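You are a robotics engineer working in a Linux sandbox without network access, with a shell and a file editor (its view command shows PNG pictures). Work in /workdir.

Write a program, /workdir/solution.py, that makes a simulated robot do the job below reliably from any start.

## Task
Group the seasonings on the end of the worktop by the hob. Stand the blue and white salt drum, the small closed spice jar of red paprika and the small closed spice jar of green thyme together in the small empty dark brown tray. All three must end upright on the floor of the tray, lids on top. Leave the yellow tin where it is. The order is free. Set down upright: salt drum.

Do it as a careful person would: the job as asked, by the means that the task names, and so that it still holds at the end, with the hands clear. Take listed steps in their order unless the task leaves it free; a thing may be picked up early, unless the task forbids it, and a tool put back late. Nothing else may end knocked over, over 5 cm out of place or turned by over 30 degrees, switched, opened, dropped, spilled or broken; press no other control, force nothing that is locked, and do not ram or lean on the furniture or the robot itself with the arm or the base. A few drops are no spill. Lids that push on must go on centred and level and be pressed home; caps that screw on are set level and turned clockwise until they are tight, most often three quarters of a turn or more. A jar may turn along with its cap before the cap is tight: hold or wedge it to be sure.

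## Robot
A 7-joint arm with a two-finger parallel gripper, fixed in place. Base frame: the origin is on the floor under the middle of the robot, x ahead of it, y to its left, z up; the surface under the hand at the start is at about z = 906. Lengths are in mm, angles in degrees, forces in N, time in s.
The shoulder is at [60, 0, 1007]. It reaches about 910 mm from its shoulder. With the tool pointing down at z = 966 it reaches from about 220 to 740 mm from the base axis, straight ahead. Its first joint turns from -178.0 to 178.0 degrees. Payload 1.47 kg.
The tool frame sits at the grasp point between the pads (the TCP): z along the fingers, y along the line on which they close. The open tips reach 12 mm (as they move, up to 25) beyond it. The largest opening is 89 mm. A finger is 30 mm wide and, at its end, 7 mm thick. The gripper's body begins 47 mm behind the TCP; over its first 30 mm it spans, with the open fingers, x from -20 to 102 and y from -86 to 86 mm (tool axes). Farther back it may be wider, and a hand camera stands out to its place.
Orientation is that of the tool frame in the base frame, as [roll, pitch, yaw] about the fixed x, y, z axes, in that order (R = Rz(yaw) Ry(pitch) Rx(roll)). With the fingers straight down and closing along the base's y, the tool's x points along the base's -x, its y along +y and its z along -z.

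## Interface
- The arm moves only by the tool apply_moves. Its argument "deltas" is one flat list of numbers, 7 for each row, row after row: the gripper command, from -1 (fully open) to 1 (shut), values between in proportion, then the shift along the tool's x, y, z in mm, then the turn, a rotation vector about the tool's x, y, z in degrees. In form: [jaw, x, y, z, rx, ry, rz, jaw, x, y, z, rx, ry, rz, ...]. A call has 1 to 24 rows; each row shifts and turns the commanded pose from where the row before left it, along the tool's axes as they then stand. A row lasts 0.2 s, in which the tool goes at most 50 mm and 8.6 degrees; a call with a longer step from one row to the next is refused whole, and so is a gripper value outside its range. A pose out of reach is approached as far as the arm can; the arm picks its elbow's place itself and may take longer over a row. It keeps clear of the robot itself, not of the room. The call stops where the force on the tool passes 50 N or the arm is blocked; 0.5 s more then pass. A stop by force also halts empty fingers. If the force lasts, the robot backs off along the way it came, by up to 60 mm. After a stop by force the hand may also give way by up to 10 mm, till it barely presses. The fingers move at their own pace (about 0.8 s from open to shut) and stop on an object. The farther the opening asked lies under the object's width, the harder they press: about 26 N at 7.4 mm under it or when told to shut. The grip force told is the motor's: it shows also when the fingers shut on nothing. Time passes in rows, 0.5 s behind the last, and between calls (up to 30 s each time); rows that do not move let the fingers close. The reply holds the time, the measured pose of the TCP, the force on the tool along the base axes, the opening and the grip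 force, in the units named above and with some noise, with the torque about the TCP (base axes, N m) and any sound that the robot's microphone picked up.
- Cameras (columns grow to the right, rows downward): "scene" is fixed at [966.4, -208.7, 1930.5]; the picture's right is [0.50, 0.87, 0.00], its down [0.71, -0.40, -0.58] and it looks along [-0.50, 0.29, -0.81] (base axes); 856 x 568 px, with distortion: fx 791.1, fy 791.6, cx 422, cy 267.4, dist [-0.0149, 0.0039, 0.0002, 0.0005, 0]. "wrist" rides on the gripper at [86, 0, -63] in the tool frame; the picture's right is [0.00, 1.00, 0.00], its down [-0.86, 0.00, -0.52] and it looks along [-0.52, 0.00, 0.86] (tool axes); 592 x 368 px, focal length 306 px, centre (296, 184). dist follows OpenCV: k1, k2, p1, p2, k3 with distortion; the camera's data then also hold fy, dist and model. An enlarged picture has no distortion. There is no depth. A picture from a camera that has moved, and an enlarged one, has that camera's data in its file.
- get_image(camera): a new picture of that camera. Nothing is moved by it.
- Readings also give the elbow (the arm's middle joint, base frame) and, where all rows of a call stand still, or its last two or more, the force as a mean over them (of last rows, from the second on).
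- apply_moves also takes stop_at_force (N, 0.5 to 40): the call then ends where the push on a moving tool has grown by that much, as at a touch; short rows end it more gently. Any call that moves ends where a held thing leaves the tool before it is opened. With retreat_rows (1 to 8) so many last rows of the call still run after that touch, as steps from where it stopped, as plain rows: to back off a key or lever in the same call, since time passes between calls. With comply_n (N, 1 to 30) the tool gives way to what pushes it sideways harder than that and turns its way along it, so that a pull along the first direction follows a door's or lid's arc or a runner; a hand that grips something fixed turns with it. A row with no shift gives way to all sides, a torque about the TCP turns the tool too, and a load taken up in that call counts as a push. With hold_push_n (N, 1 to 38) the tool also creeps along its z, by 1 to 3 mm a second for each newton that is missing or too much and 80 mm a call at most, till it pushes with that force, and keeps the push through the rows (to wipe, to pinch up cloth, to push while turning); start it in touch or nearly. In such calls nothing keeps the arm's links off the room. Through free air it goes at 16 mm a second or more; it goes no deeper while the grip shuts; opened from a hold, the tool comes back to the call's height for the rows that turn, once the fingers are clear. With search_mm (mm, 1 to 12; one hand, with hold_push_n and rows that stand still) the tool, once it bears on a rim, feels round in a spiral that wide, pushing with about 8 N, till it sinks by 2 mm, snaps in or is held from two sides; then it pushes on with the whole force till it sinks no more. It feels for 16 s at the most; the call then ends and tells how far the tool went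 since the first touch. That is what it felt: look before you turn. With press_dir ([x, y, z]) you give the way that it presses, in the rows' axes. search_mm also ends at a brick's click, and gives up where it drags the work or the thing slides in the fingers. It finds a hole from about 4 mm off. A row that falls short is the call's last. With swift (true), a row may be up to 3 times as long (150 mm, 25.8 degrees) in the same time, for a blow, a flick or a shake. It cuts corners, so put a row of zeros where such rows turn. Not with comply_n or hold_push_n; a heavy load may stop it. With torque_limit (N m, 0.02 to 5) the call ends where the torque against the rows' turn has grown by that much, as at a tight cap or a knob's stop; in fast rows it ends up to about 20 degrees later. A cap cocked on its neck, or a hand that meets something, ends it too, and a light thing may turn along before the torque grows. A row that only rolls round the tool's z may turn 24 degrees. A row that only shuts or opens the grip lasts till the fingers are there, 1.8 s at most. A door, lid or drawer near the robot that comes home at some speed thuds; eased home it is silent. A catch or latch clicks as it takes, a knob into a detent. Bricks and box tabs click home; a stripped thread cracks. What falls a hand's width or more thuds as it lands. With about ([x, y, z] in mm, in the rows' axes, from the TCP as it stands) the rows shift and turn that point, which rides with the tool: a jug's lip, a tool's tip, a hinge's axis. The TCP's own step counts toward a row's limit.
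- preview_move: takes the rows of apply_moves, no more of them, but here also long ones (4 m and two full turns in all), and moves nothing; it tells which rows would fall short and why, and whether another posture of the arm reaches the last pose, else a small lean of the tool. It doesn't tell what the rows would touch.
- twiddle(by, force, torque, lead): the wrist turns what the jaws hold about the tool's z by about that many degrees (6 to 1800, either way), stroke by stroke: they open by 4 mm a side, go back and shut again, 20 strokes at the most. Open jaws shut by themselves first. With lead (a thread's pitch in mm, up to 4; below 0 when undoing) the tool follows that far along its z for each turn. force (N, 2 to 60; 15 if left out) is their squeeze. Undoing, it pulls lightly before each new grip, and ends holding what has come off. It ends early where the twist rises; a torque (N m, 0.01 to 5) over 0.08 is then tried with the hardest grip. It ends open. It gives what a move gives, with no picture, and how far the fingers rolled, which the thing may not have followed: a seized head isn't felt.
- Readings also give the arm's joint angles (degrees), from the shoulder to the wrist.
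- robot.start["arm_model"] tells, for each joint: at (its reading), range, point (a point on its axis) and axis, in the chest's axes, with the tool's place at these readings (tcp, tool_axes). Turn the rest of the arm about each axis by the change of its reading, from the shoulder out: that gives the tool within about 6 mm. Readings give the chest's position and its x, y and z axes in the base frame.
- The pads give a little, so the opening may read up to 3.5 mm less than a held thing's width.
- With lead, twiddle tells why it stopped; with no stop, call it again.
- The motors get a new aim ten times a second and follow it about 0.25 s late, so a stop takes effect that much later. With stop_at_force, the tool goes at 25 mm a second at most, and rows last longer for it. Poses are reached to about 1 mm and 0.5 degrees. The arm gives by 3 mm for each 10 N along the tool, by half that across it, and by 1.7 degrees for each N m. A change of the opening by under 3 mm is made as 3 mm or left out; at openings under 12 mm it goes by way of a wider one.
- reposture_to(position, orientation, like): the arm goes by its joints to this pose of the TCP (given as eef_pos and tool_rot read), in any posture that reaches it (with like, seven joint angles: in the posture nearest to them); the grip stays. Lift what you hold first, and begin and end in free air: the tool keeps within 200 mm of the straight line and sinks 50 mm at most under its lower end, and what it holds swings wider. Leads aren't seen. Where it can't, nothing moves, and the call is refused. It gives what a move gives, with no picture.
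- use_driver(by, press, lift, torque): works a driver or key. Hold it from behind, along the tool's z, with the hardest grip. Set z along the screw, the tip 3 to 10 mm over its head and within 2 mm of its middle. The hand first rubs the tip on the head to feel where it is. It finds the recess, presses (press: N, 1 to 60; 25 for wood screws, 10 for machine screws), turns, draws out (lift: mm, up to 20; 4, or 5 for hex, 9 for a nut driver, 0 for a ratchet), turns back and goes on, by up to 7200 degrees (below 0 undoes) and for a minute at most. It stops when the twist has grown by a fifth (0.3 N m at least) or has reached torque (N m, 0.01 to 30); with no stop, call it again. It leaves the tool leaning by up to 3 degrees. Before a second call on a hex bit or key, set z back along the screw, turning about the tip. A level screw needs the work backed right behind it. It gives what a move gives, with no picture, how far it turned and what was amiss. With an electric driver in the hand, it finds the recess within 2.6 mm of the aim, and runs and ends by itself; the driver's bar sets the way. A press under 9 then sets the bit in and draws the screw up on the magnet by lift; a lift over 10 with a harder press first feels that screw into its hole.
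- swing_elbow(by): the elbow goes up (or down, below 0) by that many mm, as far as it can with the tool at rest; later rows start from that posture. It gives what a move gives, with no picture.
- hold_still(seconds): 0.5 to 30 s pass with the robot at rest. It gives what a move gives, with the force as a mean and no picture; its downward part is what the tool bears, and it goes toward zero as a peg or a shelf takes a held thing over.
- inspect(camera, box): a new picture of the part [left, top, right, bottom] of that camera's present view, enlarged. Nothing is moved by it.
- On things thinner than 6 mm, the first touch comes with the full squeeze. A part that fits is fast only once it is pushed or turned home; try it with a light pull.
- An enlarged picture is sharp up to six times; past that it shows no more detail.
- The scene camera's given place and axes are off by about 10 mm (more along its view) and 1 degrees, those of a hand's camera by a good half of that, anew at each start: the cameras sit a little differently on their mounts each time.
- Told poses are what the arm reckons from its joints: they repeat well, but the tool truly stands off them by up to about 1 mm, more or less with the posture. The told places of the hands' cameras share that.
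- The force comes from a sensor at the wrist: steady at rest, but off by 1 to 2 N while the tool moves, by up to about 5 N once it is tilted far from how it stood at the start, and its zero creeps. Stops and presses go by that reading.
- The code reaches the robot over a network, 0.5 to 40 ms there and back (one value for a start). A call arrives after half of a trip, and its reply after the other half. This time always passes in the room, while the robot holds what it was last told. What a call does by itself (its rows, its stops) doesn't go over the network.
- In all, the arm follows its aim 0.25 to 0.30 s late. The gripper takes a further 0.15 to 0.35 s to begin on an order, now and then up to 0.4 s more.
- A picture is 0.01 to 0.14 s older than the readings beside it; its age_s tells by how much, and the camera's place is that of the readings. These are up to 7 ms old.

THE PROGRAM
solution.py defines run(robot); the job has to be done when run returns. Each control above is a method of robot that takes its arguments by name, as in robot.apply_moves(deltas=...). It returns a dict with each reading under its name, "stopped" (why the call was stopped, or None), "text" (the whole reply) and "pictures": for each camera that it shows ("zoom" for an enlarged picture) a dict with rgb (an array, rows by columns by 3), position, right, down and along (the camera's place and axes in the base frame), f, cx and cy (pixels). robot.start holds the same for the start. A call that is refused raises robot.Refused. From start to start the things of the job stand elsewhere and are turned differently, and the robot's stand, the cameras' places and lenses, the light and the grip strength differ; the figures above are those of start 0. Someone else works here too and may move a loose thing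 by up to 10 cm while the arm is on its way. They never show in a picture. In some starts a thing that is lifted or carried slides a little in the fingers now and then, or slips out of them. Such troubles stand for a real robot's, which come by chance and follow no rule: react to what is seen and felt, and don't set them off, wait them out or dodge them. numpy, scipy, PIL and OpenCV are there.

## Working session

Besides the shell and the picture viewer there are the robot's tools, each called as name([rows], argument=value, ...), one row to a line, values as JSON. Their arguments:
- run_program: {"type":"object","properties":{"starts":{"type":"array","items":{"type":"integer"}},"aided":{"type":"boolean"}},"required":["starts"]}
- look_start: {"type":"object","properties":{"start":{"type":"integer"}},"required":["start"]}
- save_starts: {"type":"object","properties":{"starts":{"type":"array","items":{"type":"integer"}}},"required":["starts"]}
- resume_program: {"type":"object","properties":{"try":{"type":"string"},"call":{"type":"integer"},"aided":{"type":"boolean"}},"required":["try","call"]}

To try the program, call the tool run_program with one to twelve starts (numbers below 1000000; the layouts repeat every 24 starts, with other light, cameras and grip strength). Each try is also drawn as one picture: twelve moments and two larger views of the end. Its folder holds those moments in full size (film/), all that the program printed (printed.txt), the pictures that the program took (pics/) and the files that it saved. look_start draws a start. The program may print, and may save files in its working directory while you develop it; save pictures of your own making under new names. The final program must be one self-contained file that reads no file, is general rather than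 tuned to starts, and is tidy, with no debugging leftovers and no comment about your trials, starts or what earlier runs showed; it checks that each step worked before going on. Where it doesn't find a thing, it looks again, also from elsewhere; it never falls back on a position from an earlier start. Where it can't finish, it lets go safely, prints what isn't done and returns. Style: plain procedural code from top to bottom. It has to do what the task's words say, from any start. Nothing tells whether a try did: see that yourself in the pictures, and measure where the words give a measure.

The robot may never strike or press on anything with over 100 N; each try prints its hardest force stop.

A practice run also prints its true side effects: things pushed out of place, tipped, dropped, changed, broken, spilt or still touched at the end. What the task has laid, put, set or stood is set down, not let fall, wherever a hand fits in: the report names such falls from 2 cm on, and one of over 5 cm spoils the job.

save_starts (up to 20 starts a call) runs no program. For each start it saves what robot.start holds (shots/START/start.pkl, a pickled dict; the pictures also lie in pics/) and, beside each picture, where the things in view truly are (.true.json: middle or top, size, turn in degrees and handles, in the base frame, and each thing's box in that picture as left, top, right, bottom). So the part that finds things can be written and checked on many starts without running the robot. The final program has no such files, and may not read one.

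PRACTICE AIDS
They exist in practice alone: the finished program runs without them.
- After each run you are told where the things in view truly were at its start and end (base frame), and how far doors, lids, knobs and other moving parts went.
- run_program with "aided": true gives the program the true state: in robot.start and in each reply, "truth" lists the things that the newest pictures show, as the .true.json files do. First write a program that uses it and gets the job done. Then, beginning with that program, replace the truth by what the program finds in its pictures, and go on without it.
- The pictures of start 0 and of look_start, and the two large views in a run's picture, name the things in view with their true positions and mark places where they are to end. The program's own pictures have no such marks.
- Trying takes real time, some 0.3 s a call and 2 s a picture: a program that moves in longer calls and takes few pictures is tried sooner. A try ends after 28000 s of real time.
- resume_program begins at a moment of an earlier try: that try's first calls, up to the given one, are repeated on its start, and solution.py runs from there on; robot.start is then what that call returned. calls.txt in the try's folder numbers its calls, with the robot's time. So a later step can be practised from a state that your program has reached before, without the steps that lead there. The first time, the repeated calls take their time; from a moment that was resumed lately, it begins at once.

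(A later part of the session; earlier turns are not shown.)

View /workdir/tmp/a.png

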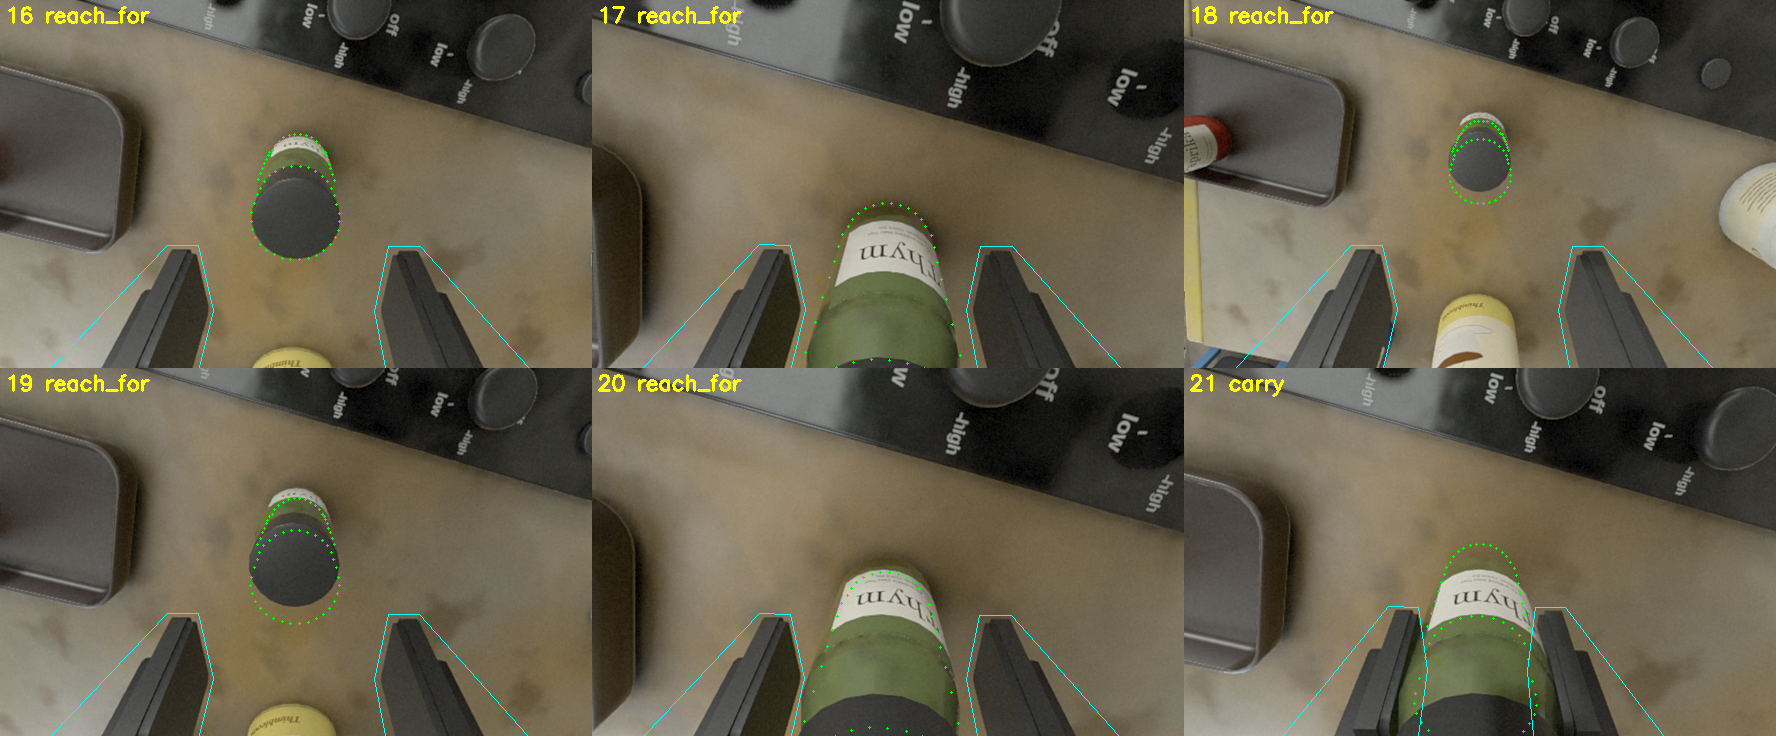

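```bash
cd /workdir && cat build.sh && cat parts/a_head.py parts/b_plan.py
```

```text
#!/bin/sh
cd /workdir; cat parts/a_head.py parts/b_plan.py parts/c_move.py parts/d_see.py parts/e_task.py > solution.py
for x in "$@"; do cat parts/z_$x.py >> solution.py; done
python -c "import ast;ast.parse(open('solution.py').read())"; wc -l solution.py
"""Stand the salt drum, the paprika jar and the thyme jar in the small brown tray.

Lengths are in mm, angles in degrees, all in the base frame unless said otherwise.
A tool pose is [x, y, z, heading, pitch]: the fingers close along a level line, the camera is on the
heading's side, and the fingers swing from straight down toward the heading by the pitch.
A thing's pose is [x, y, z, heading, tilt]: its middle, and the lean of its lid toward the heading.
The tray and the worktop have such poses too, at the worktop's height and with no tilt.
The worktop's own axes start at the front corner of its end: u runs to the wall, v to the hob.
"""
import itertools

import cv2
import numpy as np
from scipy.optimize import least_squares, minimize
from scipy.sparse import csr_matrix
from scipy.sparse.csgraph import dijkstra
from scipy.spatial.transform import Rotation

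TOP = 900.0
SIZES = {'paprika': (20, 95), 'thyme': (20, 95), 'salt': (35, 125), 'tin': (41, 150), 'tub': (43, 62)}
WANTED = ('paprika', 'thyme', 'salt')
JARS = ('paprika', 'thyme')
CAP_RADIUS, CAP_HEIGHT = 17.6, 19.0
TRAY_HALF = np.array([75.0, 55.0])
TRAY_WALL, TRAY_FLOOR, TRAY_HEIGHT, TRAY_CORNER = 3.0, 4.0, 25.0, 18.0

# For each thing: the height of its lower part, the colours above that and the colours below.
COLOURS = {
    'salt': (32, {'white': 1, 'blue': 1}, {'blue': 1, 'white': 0.2}),
    'tin': (135, {'white': 1}, {'yellow': 1, 'white': 0.3}),
    'tub': (54, {'white': 1}, {'white': 1}),
    'paprika': (66, {'grey': 1}, {'red': 1, 'white': 0.3}),
    'thyme': (66, {'grey': 1}, {'green': 1, 'white': 0.3}),
    'tray': (0, {'dark': 1}, {'any': 1, 'dark': -0.8}),
}
# Bands under the lid that show how deep a thing is held: its colour, and (from, to, whether it is there).
LID_MARKS = {
    'salt': ('blue', [(108, 113.5, 0), (113.5, 117.5, 1), (117.5, 123, 0)]),
    'paprika': ('dark', [(68, 76.5, 0), (76.5, 84, 1)]),
    'thyme': ('dark', [(68, 76.5, 0), (76.5, 84, 1)]),
}
SLIDES = np.arange(-6, 50, 0.5)
ENOUGH_EDGE = 18
WORKTOP_TINT = np.array([0.14, 0.32, 4.7])

# The fixed room as boxes (u, v, z from and to), with a margin.
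ROOM = np.array([
    [[0, 900], [0, 2000], [0, TOP - 3]],        # worktop
    [[30, 540], [369, 950], [0, 907]],          # hob
    [[82, 445], [383, 430], [0, 936]],          # knobs
    [[45, 520], [440, 950], [0, 955]],          # pan supports
    [[90, 230], [445, 615], [0, 1150]],         # coffee pot
    [[664, 900], [-900, 2000], [0, 2500]],      # wall
    [[330, 900], [-235, 200], [1400, 2500]],    # wall cupboard
    [[205, 900], [200, 2000], [1550, 2500]],    # headroom over the hob
    [[355, 900], [-900, -115], [0, 2500]],      # things that stand and hang beyond the end
], float)

# Zones (u, v from and to) that tell the worktop from above, with weights for tan, dark and thin yellow.
WORKTOP_ZONES = [
    ((20, 670, 0, 370), (1, -0.2, 0)),          # the free end
    ((30, 540, 370, 950), (-1, 0.6, 0)),        # hob
    ((540, 670, 370, 950), (0.5, -0.5, 0)),     # behind the hob
    ((0, 20, 0, 380), (0, 0, 40)),              # strip on the front edge
    ((-110, 0, -110, 950), (-1, 0, -2)),        # in front
    ((0, 670, -110, 0), (-1, 0, -2)),           # beyond the end
    ((670, 770, -110, 950), (-0.7, -0.3, 0)),   # wall
]
WORKTOP_EDGES = np.array([
    [[30, -1, 0], [650, -1, 0]], [[0, 10, 0], [0, 600, 0]], [[670, 10, 0], [670, 600, 0]],
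    [[40, 370, 5], [530, 370, 5]], [[31, 380, 5], [31, 600, 5]],
], float)

SHOULDER = np.array([60.0, 0.0, 1007.0])
UPPER_ARM, FOREARM, WRIST_OFFSET, HAND_LENGTH = 297.6, 351.2, 76.0, 247.0
FULL_OPENING, PALM_DEPTH = 89.0, 44.5
CAMERA_PLACE = np.array([86.0, 0.0, -63.0])
CAMERA_AXES = np.array([[0, 1, 0], [-0.855, 0, -0.518], [-0.518, 0, 0.855]]).T
MOUNT_SPREAD = np.array([5, 5, 9, 0.5, 0.5, 0.5])
UP = np.array([0.0, 0.0, 1.0])
CARRY_HEIGHT = 42.0
SAFE_LEVEL = TOP + 195
APPROACH = 85.0
WIDE_GAP, NARROW_GAP = 16.0, 8.0


class Trouble(Exception):
    """A step did not work out."""


# ---------------------------------------------------------------- geometry

def unit(v):
    return v / np.maximum(np.linalg.norm(v, axis=-1, keepdims=True), 1e-9)


def dot(a, b):
    return np.einsum('...i,...i->...', a, b)


def wrap(angle):
    return (angle + 180.0) % 360.0 - 180.0


def ramp(x, zero, one):
    return np.clip((x - zero) / (one - zero), 0, 1)


def grid(*ranges):
    return np.stack(np.meshgrid(*ranges, indexing='ij'), -1).reshape(-1, len(ranges)).astype(float)


def in_parts(rows, size):
    return np.array_split(rows, len(rows) // size + 1)


def turned(xy, angle):
    c, s = np.cos(np.radians(angle)), np.sin(np.radians(angle))
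    return np.stack([c * xy[..., 0] - s * xy[..., 1], s * xy[..., 0] + c * xy[..., 1]], -1)


def to_frame(frame, points):
    return turned(points[..., :2] - frame[..., :2], -frame[..., 3])


def from_frame(frame, points):
    return turned(points[..., :2], frame[..., 3]) + frame[..., :2]


def tool_axes(pose):
    """Rotation matrices whose columns are the tool's x, y and z."""
    h, p = np.radians(pose[..., 3]), np.radians(pose[..., 4])
    x = np.stack([np.cos(p) * np.cos(h), np.cos(p) * np.sin(h), np.sin(p)], -1)
    z = np.stack([np.sin(p) * np.cos(h), np.sin(p) * np.sin(h), -np.cos(p)], -1)
    return np.stack([x, np.cross(z, x), z], -1)


def lid_direction(pose):
    h, t = np.radians(pose[..., 3]), np.radians(pose[..., 4])
    return np.stack([np.sin(t) * np.cos(h), np.sin(t) * np.sin(h), np.cos(t)], -1)


def body_axes(pose):
    """Rotation matrices whose columns are a thing's own x, y and z; z points to its lid."""
    z = lid_direction(pose)
    y = tool_axes(pose)[..., 1] * -1
    return np.stack([np.cross(y, z), y, z], -1)


def placed(pose, local):
    """Base coordinates of points (M, 3) that are given in a thing's own axes."""
    return pose[..., None, :3] + local @ np.swapaxes(body_axes(pose), -1, -2)


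def shifted(pose, by):
    out = np.array(pose, float)
    out[..., :3] += by
    return out


def backed_off(pose, distance):
    return shifted(pose, -distance * tool_axes(pose)[..., 2])


def bearing(points):
    return np.degrees(np.arctan2(points[..., 1] - SHOULDER[1], points[..., 0] - SHOULDER[0]))


def unwound(pose):
    """The same pose, with its heading within half a turn of the arm's own bearing."""
    out = np.array(pose, float)
    out[..., 3] = bearing(out) + wrap(out[..., 3] - bearing(out))
    return out


def held_pose(tool, grip):
    """Pose of a held thing. A grip is its middle in the tool frame and the pitch that sets it upright."""
    middle = tool[..., :3] + np.einsum('...ij,...j->...i', tool_axes(tool), grip[..., :3])
    return np.concatenate([middle, tool[..., 3:4], grip[..., 3:] - tool[..., 4:]], -1)


def holding_pose(middle, heading, pitch, grip):
    """Tool pose that has a held thing's middle at the given place."""
    pose = np.zeros(np.shape(heading) + (5,))
    pose[..., 3], pose[..., 4] = heading, pitch
    pose[..., :3] = middle - np.einsum('...ij,...j->...i', tool_axes(pose), grip[..., :3])
    return unwound(pose)


def box_distance(excess):
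    """Signed distance to a box, from how far a point lies beyond each pair of its faces."""
    return np.linalg.norm(np.maximum(excess, 0), axis=-1) + np.minimum(excess.max(-1), 0)


def thing_distance(name, pose, points):
    radius, height = SIZES[name]
    d = points - pose[..., :3]
    along = dot(d, lid_direction(pose))
    across = np.sqrt(np.maximum(dot(d, d) - along ** 2, 0))
    return box_distance(np.stack([across - radius, np.abs(along) - height / 2], -1))


def half_height(name, pose):
    """How far a thing's lowest point lies under its middle."""
    radius, height = SIZES[name]
    tilt = np.radians(pose[..., 4])
    return np.abs(np.cos(tilt)) * height / 2 + np.abs(np.sin(tilt)) * radius


def lid_radius(name):
    return CAP_RADIUS if name in JARS else SIZES[name][0]


def is_upright(pose):
    return abs(pose[4]) < 8


def thing_surface(name):
    """Points on the side of a thing, in its own axes."""
    radius, height = SIZES[name]
    angle, level = grid(np.arange(0, 360, 22.5), [-0.5, -0.2, 0.15, 0.5]).T
    return np.c_[turned(np.array([radius, 0.0]), angle), level * height]


def rim_distance(local):
    """Signed distance to the tray's outer edge, in the tray's own frame."""
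    return box_distance(np.abs(local) - TRAY_HALF + TRAY_CORNER) - TRAY_CORNER


def floor_level(world, points):
    """Height of the worktop or of the tray's floor under the points."""
    if world['tray'] is None:
        return np.full(points.shape[:-1], TOP)
    return TOP + TRAY_FLOOR * (rim_distance(to_frame(world['tray'], points)) < 0)


# ---------------------------------------------------------------- the arm and what it may touch

def arm_posture(poses):
    """Elbow, wrist, forearm direction and reachability of tool poses, with the elbow up."""
    axes = tool_axes(poses)
    x, z = axes[..., 0], axes[..., 2]
    hub = poses[..., :3] - HAND_LENGTH * z
    fore = unit(poses[..., :3] - SHOULDER) * [1, 1, 0]
    wrist = hub
    for _ in range(8):
        side = unit(fore - dot(fore, z)[..., None] * z)
        before, wrist = wrist, hub - WRIST_OFFSET * side
        span = np.linalg.norm(wrist - SHOULDER, axis=-1)
        out = unit((wrist - SHOULDER) * [1, 1, 0])
        rise = np.arcsin((wrist[..., 2] - SHOULDER[2]) / span) + np.arccos(
            np.clip((UPPER_ARM ** 2 + span ** 2 - FOREARM ** 2) / (2 * UPPER_ARM * span), -1, 1))
        elbow = SHOULDER + UPPER_ARM * (np.cos(rise)[..., None] * out + np.sin(rise)[..., None] * UP)
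        slope = np.arctan2((wrist - elbow)[..., 2], dot(wrist - elbow, out)) - np.radians(12.75)
        fore = np.cos(slope)[..., None] * out + np.sin(slope)[..., None] * UP
    bend = np.degrees(np.arccos(np.clip(dot(fore, z), -1, 1)))
    roll = np.degrees(np.arccos(np.clip(dot(side, x), -1, 1)))
    twist = dot(unit(np.cross(fore, z)), np.cross(UP, out))
    fine = (span < 630) & (dot(wrist - SHOULDER, out) > 170) & (bend > 25) & (bend < 160)
    fine &= (roll < 160) & (twist > 0.1) & (np.linalg.norm(wrist - before, axis=-1) < 3)
    return elbow, wrist, fore, fine


def finger_reach(opening):
    """How far the finger tips stand beyond the TCP; they swing on links of 55 mm."""
    return np.sqrt(55.0 ** 2 - (opening / 2 - 9) ** 2) - 30


def hand_balls(opening):
    """Balls [x, y, z, radius] in the tool frame that cover the hand: the pads, and all the rest."""
    tip, half = finger_reach(opening), opening / 2
    pads = [(x * (15.5 - r), s * (half + r), tip - back, r)
            for s in (-1, 1) for x in (-1, 0, 1) for back, r in ((3, 4), (11, 4), (22, 7), (33, 7))]
    rest = [(86, 0, -65, 22), (62, 0, -98, 12), (-45, 0, -105, 27), (0, 0, -86, 22),
            (0, 0, -160, 46), (0, 0, -200, 46), (0, 0, -242, 52)]
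    for s in (-1, 1):
        rest += [(x, s * (half + 12), tip - 45, 10) for x in (-6, 6)]
        rest += [(0, s * (half + 25), tip - 60, 14), (0, s * (half + 28), tip - 80, 15),
                 (0, s * (half / 2 + 16), tip / 2 - 61, 10), (0, s * 32, -86, 22),
                 (0, s * 22, -118, 34), (0, s * 50, -168, 16)]
    return np.array(pads, float), np.array(rest, float)


def free_space(world, points, skip=None):
    """Distance from points to the room, the tray's wall and all things but the one skipped."""
    local = np.concatenate([to_frame(world['worktop'], points), points[..., 2:]], -1)
    gap = np.full(points.shape[:-1], np.inf)
    for box in ROOM:
        gap = np.minimum(gap, box_distance(np.abs(local - box.mean(1)) - np.ptp(box, axis=1) / 2))
    for name, pose in world['things'].items():
        if name != skip:
            gap = np.minimum(gap, thing_distance(name, pose, points))
    if world['tray'] is not None:
        wall = np.abs(rim_distance(to_frame(world['tray'], points)) + TRAY_WALL / 2) - TRAY_WALL / 2
        gap = np.minimum(gap, box_distance(np.stack([wall, points[..., 2] - TOP - TRAY_HEIGHT], -1)))
    return gap


def clearance(world, poses, opening, skip=None, grip=None):
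    """Least gap round the arm (and the skipped thing, if it is held); -99 where out of reach."""
    elbow, wrist, fore, fine = arm_posture(poses)
    gap = np.full(len(poses), -99.0)
    poses, elbow, wrist, fore = poses[fine], elbow[fine], wrist[fine], fore[fine]
    balls = np.vstack(hand_balls(opening))
    hand = poses[:, None, :3] + balls[:, :3] @ tool_axes(poses).transpose(0, 2, 1)
    hinge = unit(np.cross(fore, tool_axes(poses)[..., 2]))
    arm = [wrist + 40 * hinge, wrist - 40 * hinge] + [wrist + (elbow - wrist) * k for k in (0.25, 0.5, 0.75)]
    points = np.concatenate([hand, np.stack(arm, 1)], 1)
    radii = np.r_[balls[:, 3], 52, 52, 75, 75, 75]
    if grip is not None:
        load = placed(held_pose(poses, grip), thing_surface(skip))
        points, radii = np.concatenate([points, load], 1), np.r_[radii, np.ones(load.shape[1])]
    gap[fine] = (free_space(world, points, skip) - radii).min(1)
    return gap


def pose_distance(a, b):
    return np.hypot(np.linalg.norm((b - a)[..., :3], axis=-1), 1.5 * np.linalg.norm((b - a)[..., 3:], axis=-1))


def pose_lattice(start, goal, levels):
    """Poses all round the way from start to goal, and the pairs of them that are neighbours."""
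    x, y = (np.union1d(np.arange(min(a, b) - 137, max(a, b) + 150, 25), [a, b]) for a, b in zip(start[:2], goal[:2]))
    z = np.union1d([start[2], goal[2]], max(start[2], goal[2]) + np.array(levels))
    shares = np.linspace(0, 1, int(np.abs(goal[3:] - start[3:]).max() / 35) + 2)
    nodes = grid(x, y, z, shares)
    index = np.arange(len(nodes)).reshape(len(x), len(y), len(z), len(shares))
    pairs = [(index.take(range(count - 1), axis).ravel(), index.take(range(1, count), axis).ravel())
             for axis, count in enumerate(index.shape)]
    return np.c_[nodes[:, :3], start[3:] + nodes[:, 3:] * (goal[3:] - start[3:])], np.hstack(pairs)


def find_route(world, start, goal, opening, skip=None, grip=None):
    """A short, clear chain of straight moves from start to goal, or None. Loads stay low and over the worktop."""
    ends = np.array([start, goal])
    end_gaps = np.maximum(clearance(world, ends, opening, skip, grip), [-45, -5])

    def tolls(poses):
        """What a millimetre costs at each pose. Near its ends a route may be as narrow as it is there."""
        away = np.linalg.norm(poses[:, None, :3] - ends[:, :3], axis=-1)
        gaps = np.concatenate([clearance(world, part, opening, skip, grip) for part in in_parts(poses, 300)])
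        costs = 1 + 4 * ramp(gaps, WIDE_GAP, NARROW_GAP)
        if grip is not None:
            costs += np.maximum(poses[:, 2] - ends[:, 2].max(), 0) / 8
            costs += 10 * ramp(to_frame(world['worktop'], poses).min(1), 50, 15)
        need = np.minimum(NARROW_GAP, (end_gaps - 1 + 0.12 * away).min(1))
        return np.where((gaps > need) | (pose_distance(poses, start) < 1), costs, np.inf)

    def leg_cost(a, b):
        return tolls(np.linspace(a, b, int(pose_distance(a, b) / 8) + 2)).mean() * (pose_distance(a, b) + 1e-3)

    def straighten(path):
        """Cut the corners of a path wherever that costs no more; None if a step of it is blocked."""
        steps = [leg_cost(a, b) for a, b in zip(path, path[1:])]
        route, i = [], 0
        while i < len(steps):
            i = next((j for j in range(len(steps), i, -1) if leg_cost(path[i], path[j]) < sum(steps[i:j]) + 15), None)
            if i is None:
                return None
            route.append(path[i])
        return route

    if leg_cost(start, goal) < 1.3 * pose_distance(start, goal) + 150:
        return [goal]
    for levels in ([0], [0, 40, 80, 130, 180]):
        nodes, (a, b) = pose_lattice(start, goal, levels)
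        costs = tolls(nodes)
        first, last = (pose_distance(nodes, end).argmin() for end in ends)
        for _ in range(4):
            weights = (costs[a] + costs[b]) / 2 * (pose_distance(nodes[a], nodes[b]) + 1e-3)
            totals, onward = dijkstra(csr_matrix((weights, (a, b)), (len(nodes),) * 2), False, last, True)
            if np.isinf(totals[first]):
                break
            path = [first]
            while path[-1] != last:
                path.append(onward[path[-1]])
            route = straighten([start, *nodes[path[1:-1]], goal])
            if route:
                return route
            costs[path[1:-1]] *= 3
    return None


def overhead(world, pose):
    """The pose lifted over the tallest thing, as far as there is room for the open hand."""
    poses = np.linspace(shifted(pose, max(SAFE_LEVEL - pose[2], 0) * UP), pose, 8)
    roomy = clearance(world, poses, FULL_OPENING) > WIDE_GAP
    return poses[roomy.argmax()] if roomy.any() else pose


# ---------------------------------------------------------------- planning a transfer

def stands_in_tray(world, name):
    if world['tray'] is None or name not in world['things'] or not is_upright(world['things'][name]):
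        return False
    return -rim_distance(to_frame(world['tray'], world['things'][name])) - TRAY_WALL > SIZES[name][0] - 3


def tray_layouts(world, fixed):
    """The best layouts (least gap, {name: xy}) for the other things in the tray, round those that are fixed."""
    stay = {name: to_frame(world['tray'], world['things'][name]) for name in fixed}
    free = [name for name in WANTED if name not in stay]

    def gaps(x):
        spots = {**stay, **dict(zip(free, x.reshape(-1, 2)))}
        out = [-rim_distance(spots[name]) - TRAY_WALL - SIZES[name][0] for name in free]
        out += [np.linalg.norm(spots[a] - spots[b]) - SIZES[a][0] - SIZES[b][0]
                for a, b in itertools.combinations(WANTED, 2) if a in free or b in free]
        return np.array(out)

    layouts = []
    for end, side in itertools.product((-1, 1), (-1, 1)):
        usual = {'salt': (-26 * end, 0), 'paprika': (42 * end, 24 * side), 'thyme': (42 * end, -24 * side)}
        x0 = np.array([usual[name] for name in free], float).ravel()
        x = minimize(lambda x: np.logaddexp.reduce(-gaps(x) / 2.5) + 2e-4 * np.sum((x - x0) ** 2), x0).x
        layouts.append((gaps(x).min(), dict(zip(free, from_frame(world['tray'], x.reshape(-1, 2))))))
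    best = max(gap for gap, _ in layouts)
    return [layout for layout in layouts if layout[0] > best - 1]


def well_placed(world):
    """As many of the things that stand in the tray as leave room for the rest."""
    standing = [name for name in WANTED if stands_in_tray(world, name)]
    for count in range(len(standing), 0, -1):
        for names in itertools.combinations(standing, count):
            if count == len(WANTED) or tray_layouts(world, names)[0][0] > 4:
                return list(names)
    return []


def tray_spots(world, name):
    """Places [x, y, z, cost] in the tray for a thing's middle; the best leave the rest a short way to theirs."""
    spots = []
    for _, layout in tray_layouts(world, [other for other in world['placed'] if other != name]):
        cost = sum((0.06 if other in JARS else 0.4) * np.linalg.norm(xy - world['things'][other][:2])
                   for other, xy in layout.items() if other != name and other in world['things'])
        spots.append(np.r_[layout[name], TOP + TRAY_FLOOR + SIZES[name][1] / 2, cost])
    spots = np.array(sorted(spots, key=lambda spot: spot[3]))
    spots[:, 3] -= spots[0, 3]
    return spots[np.sort(np.unique(np.round(spots[:, :2] / 3), axis=0, return_index=True)[1])]


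def worktop_spots(world, name, least_way=0):
    """Free places [x, y, z, cost] on the worktop for a thing's middle; the best are near and roomy."""
    radius, height = SIZES[name]
    spots = placed(world['worktop'], grid(np.arange(60, 480, 20), np.arange(55, 310, 20), [height / 2]))
    room = np.min([rim_distance(to_frame(world['tray'], spots)) - radius + 8] + [
        thing_distance(other, pose, spots * [1, 1, 0] + (TOP + 22) * UP) - radius
        for other, pose in world['things'].items() if other != name], axis=0)
    way = np.linalg.norm((spots - world['things'][name][:3])[:, :2], axis=1)
    spots = np.c_[spots, 0.02 * way + 0.08 * np.maximum(50 - room, 0)][(room > 22) & (way >= least_way)]
    return spots[np.argsort(spots[:, 3])[:24:3]]


def jaw_opening(name, play):
    return min(2 * (SIZES[name][0] + play), FULL_OPENING)


def gap_cost(gap):
    return np.where(gap > 2.5, 60 * np.exp(-gap / 5.0), np.inf)


def approach_gap(world, name, poses, opening):
    """Least gap while the open hand slides along its fingers to or from the given poses."""
    return np.min([clearance(world, backed_off(poses, back), opening, name)
                   for back in np.linspace(0, APPROACH, 6)], axis=0)


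def raised(name, poses, grip):
    """The poses lifted till the held thing's lowest point is at carrying height."""
    thing = held_pose(poses, grip)
    return shifted(poses, np.maximum(TOP + CARRY_HEIGHT - thing[..., 2] + half_height(name, thing), 0)[..., None] * UP)


def set_down_options(world, name, grip, spots):
    """Tool poses that stand the held thing on one of the spots, and their costs."""
    options = grid(np.arange(len(spots)), np.arange(0, 360, 10))
    middles, costs = np.hsplit(spots[options[:, 0].astype(int)], [3])
    poses = holding_pose(middles, options[:, 1], grip[3], grip)
    gap = np.minimum(approach_gap(world, name, poses, jaw_opening(name, 7)),
                     clearance(world, raised(name, poses, grip), jaw_opening(name, 0), name, grip))
    for other, pose in world['things'].items():
        if other != name:
            gap[thing_distance(other, pose, middles * [1, 1, 0] + (TOP + 24) * UP) < SIZES[name][0] + 2] = -99
    return poses, gap_cost(gap) + costs[:, 0]


def grasp_options(world, name, grip):
    """Tool poses that take the thing with the given grip, and their costs; those that failed before cost more."""
    thing = world['things'][name]
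    if is_upright(thing):
        headings, pitches = np.arange(0.0, 360, 10), grip[3]
    else:
        headings, pitches = thing[3] + np.array([0, 180]), grip[3] + np.array([-1, 1]) * thing[4]
    poses = holding_pose(thing[:3], headings, pitches, grip)
    gap = np.min([approach_gap(world, name, poses, jaw_opening(name, 11)),
                  clearance(world, poses, jaw_opening(name, 0), name),
                  clearance(world, raised(name, poses, grip), jaw_opening(name, 0), name, grip)], axis=0)
    costs = gap_cost(gap)
    for failed in world['failed']:
        costs += 3 * (np.abs(poses - failed).max(1) < 25)
    return poses, costs


def possible_grips(name, upright):
    """Grips near the lid with their costs, the best first: deep, straight, and with the thing's side in sight."""
    grips = []
    for pitch, depth, aside in grid(np.r_[-52:-11:10, 0, 12:73:10], (40, 30, 21, 12), (0,) if upright else (0, 8)):
        down = np.array([-np.sin(np.radians(pitch)), 0, np.cos(np.radians(pitch))])
        across = np.array([down[2], 0, -down[0]]) * np.sign(pitch)
        grip = np.r_[(SIZES[name][1] / 2 - depth) * down + aside * across, pitch]
        rest = hand_balls(jaw_opening(name, 0))[1]
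        balls = rest[:, :3] @ tool_axes(np.zeros(5)).T
        inward = depth * down[2] + SIZES[name][0] * abs(down[0])
        if inward < PALM_DEPTH and (thing_distance(name, held_pose(np.zeros(5), grip), balls) - rest[:, 3]).min() > 1:
            unseen = pitch > (35 if name in JARS else 15)
            grips.append((0.12 * abs(pitch) + 0.4 * (40 - depth) + 0.5 * aside + 5 * unseen, grip))
    return sorted(grips, key=lambda grip: grip[0])


def plan_transfer(world, name, spots):
    """The best grasp, grip and set-down pose that take a thing to one of the spots, or None."""
    best, dead_ends = None, 0
    for cost, grip in possible_grips(name, is_upright(world['things'][name])):
        if not len(spots) or dead_ends > 3 or (best and cost + 2 > best['cost']):
            break
        grasps, grasp_costs = grasp_options(world, name, grip)
        if np.isinf(grasp_costs).all():
            continue
        places, place_costs = set_down_options(world, name, grip, spots)
        total = cost + grasp_costs[:, None] + place_costs + 0.02 * np.abs(grasps[:, None, 3] - places[:, 3])
        total += 0.01 * np.abs(grasps[:, None, 3] - world['pose'][3])
        total += 0.01 * np.linalg.norm(grasps[:, None, :2] - places[:, :2], axis=-1)
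        i, j = np.unravel_index(total.argmin(), total.shape)
        if total[i, j] < (best['cost'] if best else np.inf):
            start, goal = raised(name, grasps[i], grip), raised(name, places[j], grip)
            route = find_route(world, start, goal, jaw_opening(name, 0), name, grip)
            dead_ends += route is None
            if route:
                cost = total[i, j] + 0.1 * (max(pose[2] for pose in route) - max(start[2], goal[2]))
                if not best or cost < best['cost']:
                    best = {'name': name, 'cost': cost, 'grip': grip, 'grasp': grasps[i], 'place': places[j]}
    return best


def best_set_down(world, spots, near):
    """The best set-down pose for the thing as it is held now, close to a pose that was planned."""
    if len(spots):
        poses, costs = set_down_options(world, world['held'], world['grip'], spots)
        costs += 0.04 * pose_distance(poses, near)
        if np.isfinite(costs.min()):
            return poses[costs.argmin()]
    raise Trouble(f"there is no room to set the {world['held']} down")


def choose_transfer(world):
    """The next transfer, or None. What has fallen is stood up first, and what is in the way is put aside."""
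    things = world['things']
    todo = [name for name in WANTED if name in things and name not in world['placed']]
    fallen = [name for name in todo if not is_upright(things[name])]
    standing = [name for name in todo if name not in fallen]
    movable = [name for name in standing + world['placed'] if todo and world['put aside'].count(name) < 2]
    movable.sort(key=lambda name: (world['put aside'].count(name), np.linalg.norm((things[name] - things[(fallen + todo)[0]])[:2])))
    up, into, aside = ([(name, aim) for name in names] for aim, names in (('up', fallen), ('tray', standing), ('aside', movable)))
    for name, aim in up + aside + into if fallen else into + aside:
        spots = tray_spots(world, name) if aim == 'tray' else worktop_spots(world, name, 80 * (aim == 'aside'))
        plan = plan_transfer(world, name, spots)
        if plan:
            return {**plan, 'aim': aim}
    return None
```

```bash
cd /workdir && cat parts/c_move.py parts/e_task.py
```

```text
# ---------------------------------------------------------------- moving

def take_reading(world, reply):
    """Note the measured state of the arm."""
    axes = Rotation.from_euler('xyz', reply['tool_rot'], degrees=True).as_matrix()
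    heading = np.degrees(np.arctan2(axes[0, 1], -axes[1, 1]))
    heading = world['pose'][3] + wrap(heading - world['pose'][3])
    pitch = np.degrees(np.arctan2(axes[2, 0], -axes[2, 2]))
    world.update(pose=np.r_[reply['eef_pos'], heading, pitch], axes=axes, reading=reply)


def run_rows(robot, world, poses, **guard):
    """Send the tool through the poses, one in each row; returns why it stopped, or None."""
    place, axes = world['pose'][:3], world['axes']
    rows = []
    for pose in poses:
        turn = Rotation.from_matrix(axes.T @ tool_axes(pose)).as_rotvec(degrees=True)
        rows += [world['jaw'], *(axes.T @ (pose[:3] - place)), *turn]
        place, axes = pose[:3], tool_axes(pose)
    reply = robot.apply_moves(deltas=[float(value) for value in rows], **guard)
    world['pose'] = np.array(poses[-1])
    take_reading(world, reply)
    return reply['stopped']


def move(robot, world, goal, step=28.0, **guard):
    """Move in a straight line with a soft start and end, and check the arrival."""
    start = world['pose']
    count = max(np.linalg.norm(goal[:3] - start[:3]) / step, np.linalg.norm(goal[3:] - start[3:]) / 5)
    stops = np.linspace(start, goal, int(count / 21) + 2)
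    rows = int(count / (len(stops) - 1)) + 2
    share = np.linspace(0, 1, rows + 1)[1:, None]
    for a, b in zip(stops, stops[1:]):
        stopped = run_rows(robot, world, [*(a + (b - a) * share ** 2 * (3 - 2 * share)), b], **guard)
        if stopped:
            raise Trouble('a move was stopped by a touch')
        miss = world['pose'] - b
        if np.linalg.norm(miss[:3]) > 10 or np.abs(miss[3:]).max() > 4:
            raise Trouble('a move fell short')


def settle(robot, world, goal):
    """Take out what is left of the error in the tool's place."""
    if np.linalg.norm(world['pose'][:3] - goal[:3]) > 0.9:
        move(robot, world, goal, 10.0)


def set_jaws(robot, world, opening):
    world['jaw'] = float(np.clip(1 - 2 * opening / FULL_OPENING, -1, 1))
    take_reading(world, robot.apply_moves(deltas=[world['jaw'], 0, 0, 0, 0, 0, 0]))


def raise_elbow(robot, world):
    """Bring the elbow back on top, where the plans expect it."""
    sunk = arm_posture(world['pose'])[0][2] - world['reading']['elbow'][2]
    if sunk > 10:
        take_reading(world, robot.swing_elbow(by=float(sunk)))


def route_to(world, goal):
    route = find_route(world, world['pose'], goal, world['reading']['width'], world['held'], world['grip'])
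    if route is None:
        raise Trouble('there is no clear way for the hand')
    return route


def travel(robot, world, goal, **guard):
    """Take the hand to a pose along a clear route."""
    for pose in route_to(world, goal):
        if np.abs(pose - world['pose']).max() > 1.5:
            move(robot, world, pose, 14.0 if world['held'] or guard else 30.0, **guard)
            raise_elbow(robot, world)


def rise_from_start(robot, world):
    """Lift the hand over everything on the worktop, draw it in and bring the wrist away from its limit."""
    pose = world['pose'].copy()
    pose[2] = max(pose[2], TOP + 285)
    move(robot, world, pose)
    spin = wrap(pose[3] - bearing(pose) + world['reading']['joint angles'][6]) - world['reading']['joint angles'][6]
    world['pose'][3] = bearing(pose) + spin
    out = pose[:2] - SHOULDER[:2]
    pose[:3] = np.r_[SHOULDER[:2] + unit(out) * np.clip(np.linalg.norm(out), 300, 380), TOP + 325]
    pose[3] = bearing(pose) + np.clip(spin, -140, 140)
    move(robot, world, pose)
    raise_elbow(robot, world)


# ---------------------------------------------------------------- looking round

def look(robot, world):
    """A new view from the wrist camera."""
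    view = make_view(robot.get_image(camera='wrist')['pictures']['wrist'])
    view.update(pose=world['pose'].copy(), fingers=finger_hulls(world), mount=world['mount'])
    sort_colours(view, worktop_tint([view]) if world['tint'] is None else world['tint'])
    return view


def find_room(robot, world):
    """Find the worktop's frame, turning the raised hand to look round while it is in doubt."""
    scene = make_view(robot.get_image(camera='scene')['pictures']['scene'])
    sort_colours(scene, worktop_tint([scene]))
    views = [scene, look(robot, world)]
    rise_from_start(robot, world)
    frame, lead = find_worktop(views)
    side = 1 if world['pose'][3] > bearing(world['pose']) else -1
    for spin in (140, 70, 0, -70, -140):
        if lead > 6:
            break
        move(robot, world, np.r_[world['pose'][:3], bearing(world['pose']) + side * spin, 0])
        views.append(look(robot, world))
        frame, lead = find_worktop(views)
    if lead < 2:
        raise Trouble('the worktop is not in sight')
    world['worktop'] = frame


def next_view(world, views):
    """A roomy pose from which the wrist camera sees most of what the views have not seen from that side."""
    spots = placed(world['worktop'], grid(np.arange(20, 620, 40), np.arange(20, 360, 40), (10, 110)))
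    poses = grid(np.arange(60, 420, 60), (40, 120, 200, 280), (TOP + 250, TOP + 320), np.arange(-150, 151, 30), (0, 20, 40))
    poses[:, :2] = from_frame(world['worktop'], poses)
    poses[:, 3] += bearing(poses)
    poses = poses[clearance(world, poses, FULL_OPENING) > 55]

    def sight(poses):
        """Which spots are in the picture and clear of the fingers, and the directions in which they lie."""
        axes = tool_axes(poses)
        rays = unit(spots - (poses[:, :3] + axes @ CAMERA_PLACE)[:, None])
        x, y, depth = np.moveaxis(rays @ axes @ CAMERA_AXES, -1, 0)
        framed = (np.abs(x) < 0.88 * depth) & (np.abs(y) < 0.52 * depth)
        return framed & ((y < 0.18 * depth) | (np.abs(x) < 0.35 * depth)), rays

    shown, rays = sight(poses)
    news, turn = np.ones(shown.shape), np.ones(len(poses))
    for view in views:
        shown_before, rays_before = sight(view['pose'][None])
        news = np.minimum(news, np.where(shown_before, 0.7 * ramp(np.linalg.norm(rays - rays_before, axis=-1), 0, 0.6), 1))
        turn = np.minimum(turn, ramp(np.abs(wrap(poses[:, 3] - view['pose'][3])), -60, 70))
    gain = (shown * news).mean(1) * turn - 0.0004 * np.abs(poses[:, 3] - world['pose'][3])
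    return poses[gain.argmax()]


def survey(robot, world):
    """Find the tray and the things from several sides, with more views while one of them is missing."""
    if world['worktop'] is None:
        find_room(robot, world)
    travel(robot, world, overhead(world, world['pose']))
    set_jaws(robot, world, FULL_OPENING)
    views = []
    for count in (4, 6, 9):
        while len(views) < count:
            travel(robot, world, next_view(world, views))
            views.append(look(robot, world))
        if not world['calibrated']:
            calibrate(world, views[-6:])
        if not locate_all(world, views[-6:]):
            break
    if world['tray'] is None:
        raise Trouble('the tray is not in sight')
    world.update(calibrated=True, placed=well_placed(world))


# ---------------------------------------------------------------- taking and setting down

def reach_for(robot, world, plan):
    """Bring the open fingers round a thing, looking on the way; False if the plan no longer holds."""
    name = plan['name']
    hover = backed_off(plan['grasp'], APPROACH)
    travel(robot, world, overhead(world, world['pose']))
    set_jaws(robot, world, jaw_opening(name, 11))
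    travel(robot, world, overhead(world, hover))
    if review(world, look(robot, world), []):
        return False
    travel(robot, world, hover, stop_at_force=8)
    if review(world, look(robot, world), [name]):
        return False
    grasp = holding_pose(world['things'][name][:3], *plan['grasp'][3:], plan['grip'])
    settle(robot, world, backed_off(grasp, APPROACH))
    move(robot, world, grasp, 12.0, stop_at_force=6)
    settle(robot, world, grasp)
    if review(world, look(robot, world), [name]):
        move(robot, world, hover, 12.0)
        return False
    return True


def holds(world):
    """Whether the opening is that of the thing that should be in the fingers."""
    return world['held'] is not None and -7 < world['reading']['width'] - 2 * SIZES[world['held']][0] < 4


def take_hold(robot, world, plan):
    name = plan['name']
    middle = world['axes'].T @ (world['things'][name][:3] - world['pose'][:3])
    world.update(held=name, grip=np.r_[middle[0], 0, middle[2], plan['grip'][3]])
    set_jaws(robot, world, 2 * SIZES[name][0] - 15)
    world['held width'] = world['reading']['width']
    if not holds(world):
        raise Trouble(f'the fingers did not close on the {name}')


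def foot_height(world):
    """How high the held thing's lowest point is over the worktop or the tray's floor."""
    pose = held_pose(world['pose'], world['grip'])
    return pose[2] - half_height(world['held'], pose) - floor_level(world, pose)


def follow_load(world, view):
    """Note where the held thing is, and return how far it has slid since the last look."""
    slide = measure_slide(world, view)
    if world['held width'] - world['reading']['width'] > 2:     # the fingers have come to the narrower cap
        slide = max(slide, foot_height(world) - 5)
    slide = min(slide, foot_height(world))
    if slide > 3:
        world['grip'][:3] -= slide * world['axes'].T @ lid_direction(held_pose(world['pose'], world['grip']))
    world['things'][world['held']] = held_pose(world['pose'], world['grip'])
    return slide if slide > 3 else 0


def count_stages(world, goal):
    """Into how many stages a carrying move is cut: short ones where a slipped load would meet the tray."""
    here, there = held_pose(np.array([world['pose'], goal]), world['grip'])
    free_way = rim_distance(to_frame(world['tray'], here)) - SIZES[world['held']][0]
    return int(max(np.linalg.norm((there - here)[:2]) / np.clip(free_way + 20, 25, 130),
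                   pose_distance(world['pose'], goal) / 130)) + 1


def carry(robot, world, plan):
    """Take the held thing to above its place, low and in short stages; returns the pose that sets it down."""
    name, place, route, slid = plan['name'], plan['place'], None, 0
    focus = ['tray', *world['placed']] if plan['aim'] == 'tray' else []

    def spots():
        return tray_spots(world, name) if focus else np.r_[held_pose(plan['place'], plan['grip'])[:3], 0][None]

    move(robot, world, raised(name, world['pose'], world['grip']), 10.0)
    for _ in range(45):
        view = look(robot, world)
        slide = follow_load(world, view)
        slid += slide
        if slid > 15 or not holds(world):
            raise Trouble(f'the {name} has slipped in the fingers')
        if review(world, view, focus if route == [] else []) or slide or route is None:
            place = best_set_down(world, spots(), place)
            route = route_to(world, raised(name, place, world['grip']))
        elif not route:
            return best_set_down(world, spots(), place)
        stages = count_stages(world, route[0])
        move(robot, world, world['pose'] + (route[0] - world['pose']) / stages, 14.0)
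        raise_elbow(robot, world)
        route = route if stages > 1 else route[1:]
    raise Trouble(f'the {name} did not arrive over its place')


def lower(robot, world, place):
    """Lower the held thing till it is borne; returns how far above the given pose that was."""
    above = np.r_[place[:2], world['pose'][2], place[3:]]
    if pose_distance(world['pose'], above) > 1:
        move(robot, world, above, 10.0)
    height = world['pose'][2] - place[2]
    for _ in range(8):
        levels = np.r_[np.arange(height - 3, 9, -3), np.arange(min(9, height - 1), min(-10, height - 5), -1.5)]
        stopped = run_rows(robot, world, [shifted(place, level * UP) for level in levels[:24]], stop_at_force=3)
        before, height = height, world['pose'][2] - place[2]
        if stopped and (height < 3 or before - height < 2.5) or not holds(world):
            return height
        if height < -20:
            break
    raise Trouble(f"the {world['held']} did not touch down")


def release(robot, world):
    """Open the fingers and draw them off along their length."""
    name = world['held']
    pose = held_pose(world['pose'], world['grip'])
    pose[2] = floor_level(world, pose) + half_height(name, pose)
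    world['things'][name] = pose * [1, 1, 1, 0, 0] if is_upright(pose) else pose
    world.update(held=None, grip=None)
    set_jaws(robot, world, max(jaw_opening(name, 7), world['reading']['width'] + 8))
    move(robot, world, backed_off(world['pose'], APPROACH), 12.0, stop_at_force=10)


def transfer(robot, world, plan):
    """Take one thing to its place and check that it stands there."""
    name = plan['name']
    if not reach_for(robot, world, plan):
        return
    take_hold(robot, world, plan)
    world['put aside'] += [name] * (plan['aim'] == 'aside')
    world['placed'] = [other for other in world['placed'] if other != name]
    height = lower(robot, world, carry(robot, world, plan))
    if height > 12:
        raise Trouble(f'the {name} touched down too early')
    release(robot, world)
    review(world, look(robot, world), [name])
    if plan['aim'] == 'tray' and not stands_in_tray(world, name):
        raise Trouble(f'the {name} does not stand in the tray')


def over_firm_ground(world):
    """Whether the held thing would stand on the bare worktop or the tray's floor if it were lowered."""
    name = world['held']
    pose, radius = world['things'][name], SIZES[name][0]
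    u, v = to_frame(world['worktop'], pose)
    foot = np.r_[pose[:2], TOP + 22]
    return (min(u, v, 365 - v) > 12 and not -radius - 3 < rim_distance(to_frame(world['tray'], pose)) < radius - 3
            and all(thing_distance(other, at, foot) > radius - 3 for other, at in world['things'].items() if other != name))


def put_back(robot, world):
    """Set the held thing down where it is, or else on the nearest firm ground."""
    name = world['held']
    follow_load(world, look(robot, world))
    if foot_height(world) < 12 or over_firm_ground(world):
        place = shifted(world['pose'], -foot_height(world) * UP)
    else:
        place = best_set_down(world, worktop_spots(world, name), world['pose'])
        travel(robot, world, raised(name, world['pose'], world['grip']))
        travel(robot, world, raised(name, place, world['grip']))
    lower(robot, world, place)


def let_go(robot, world):
    """After trouble: set down what is still held, and take the open hand up out of the way."""
    def attempt(step, *arguments, **guard):
        try:
            step(robot, world, *arguments, **guard)
        except (Trouble, robot.Refused) as trouble:
            print(f'While letting go: {trouble}.')

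    take_reading(world, robot.hold_still(seconds=1.0))
    if holds(world):
        attempt(put_back)
    if world['held']:
        attempt(release)
    elif world['pose'][2] < TOP + 140:
        attempt(move, backed_off(world['pose'], APPROACH), 12.0, stop_at_force=10)
    if world['worktop'] is not None:
        attempt(move, overhead(world, world['pose']), 12.0, stop_at_force=10)


# ---------------------------------------------------------------- the job

def fill_tray(robot, world):
    """Make the transfers that are left; returns whether there was any to try."""
    for count in range(12):
        world['placed'] = well_placed(world)
        plan = choose_transfer(world)
        if plan is None:
            return count > 0
        try:
            transfer(robot, world, plan)
        except (Trouble, robot.Refused):
            world['failed'].append(plan['grasp'])
            raise
    return True


def run(robot):
    world = {'pose': np.zeros(5), 'jaw': -1.0, 'held': None, 'grip': None, 'held width': 0.0,
             'worktop': None, 'tray': None, 'things': {}, 'placed': [],
             'mount': np.zeros(6), 'tint': None, 'calibrated': False,
             'failed': [], 'doubts': [], 'put aside': []}
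    take_reading(world, robot.start)
    idle = 0
    for _ in range(12):
        try:
            survey(robot, world)
            if len(world['placed']) == len(WANTED):
                print('The salt drum, the paprika jar and the thyme jar stand in the tray.')
                return
            idle = 0 if fill_tray(robot, world) else idle + 1
        except (Trouble, robot.Refused) as trouble:
            print(f'Letting go and looking again: {trouble}.')
            let_go(robot, world)
        if idle == 2:
            break
    left = [name for name in WANTED if not stands_in_tray(world, name)]
    print(f"Not done: not seen standing in the tray: {', '.join(left)}." if left else 'Not done: the last check.')
```

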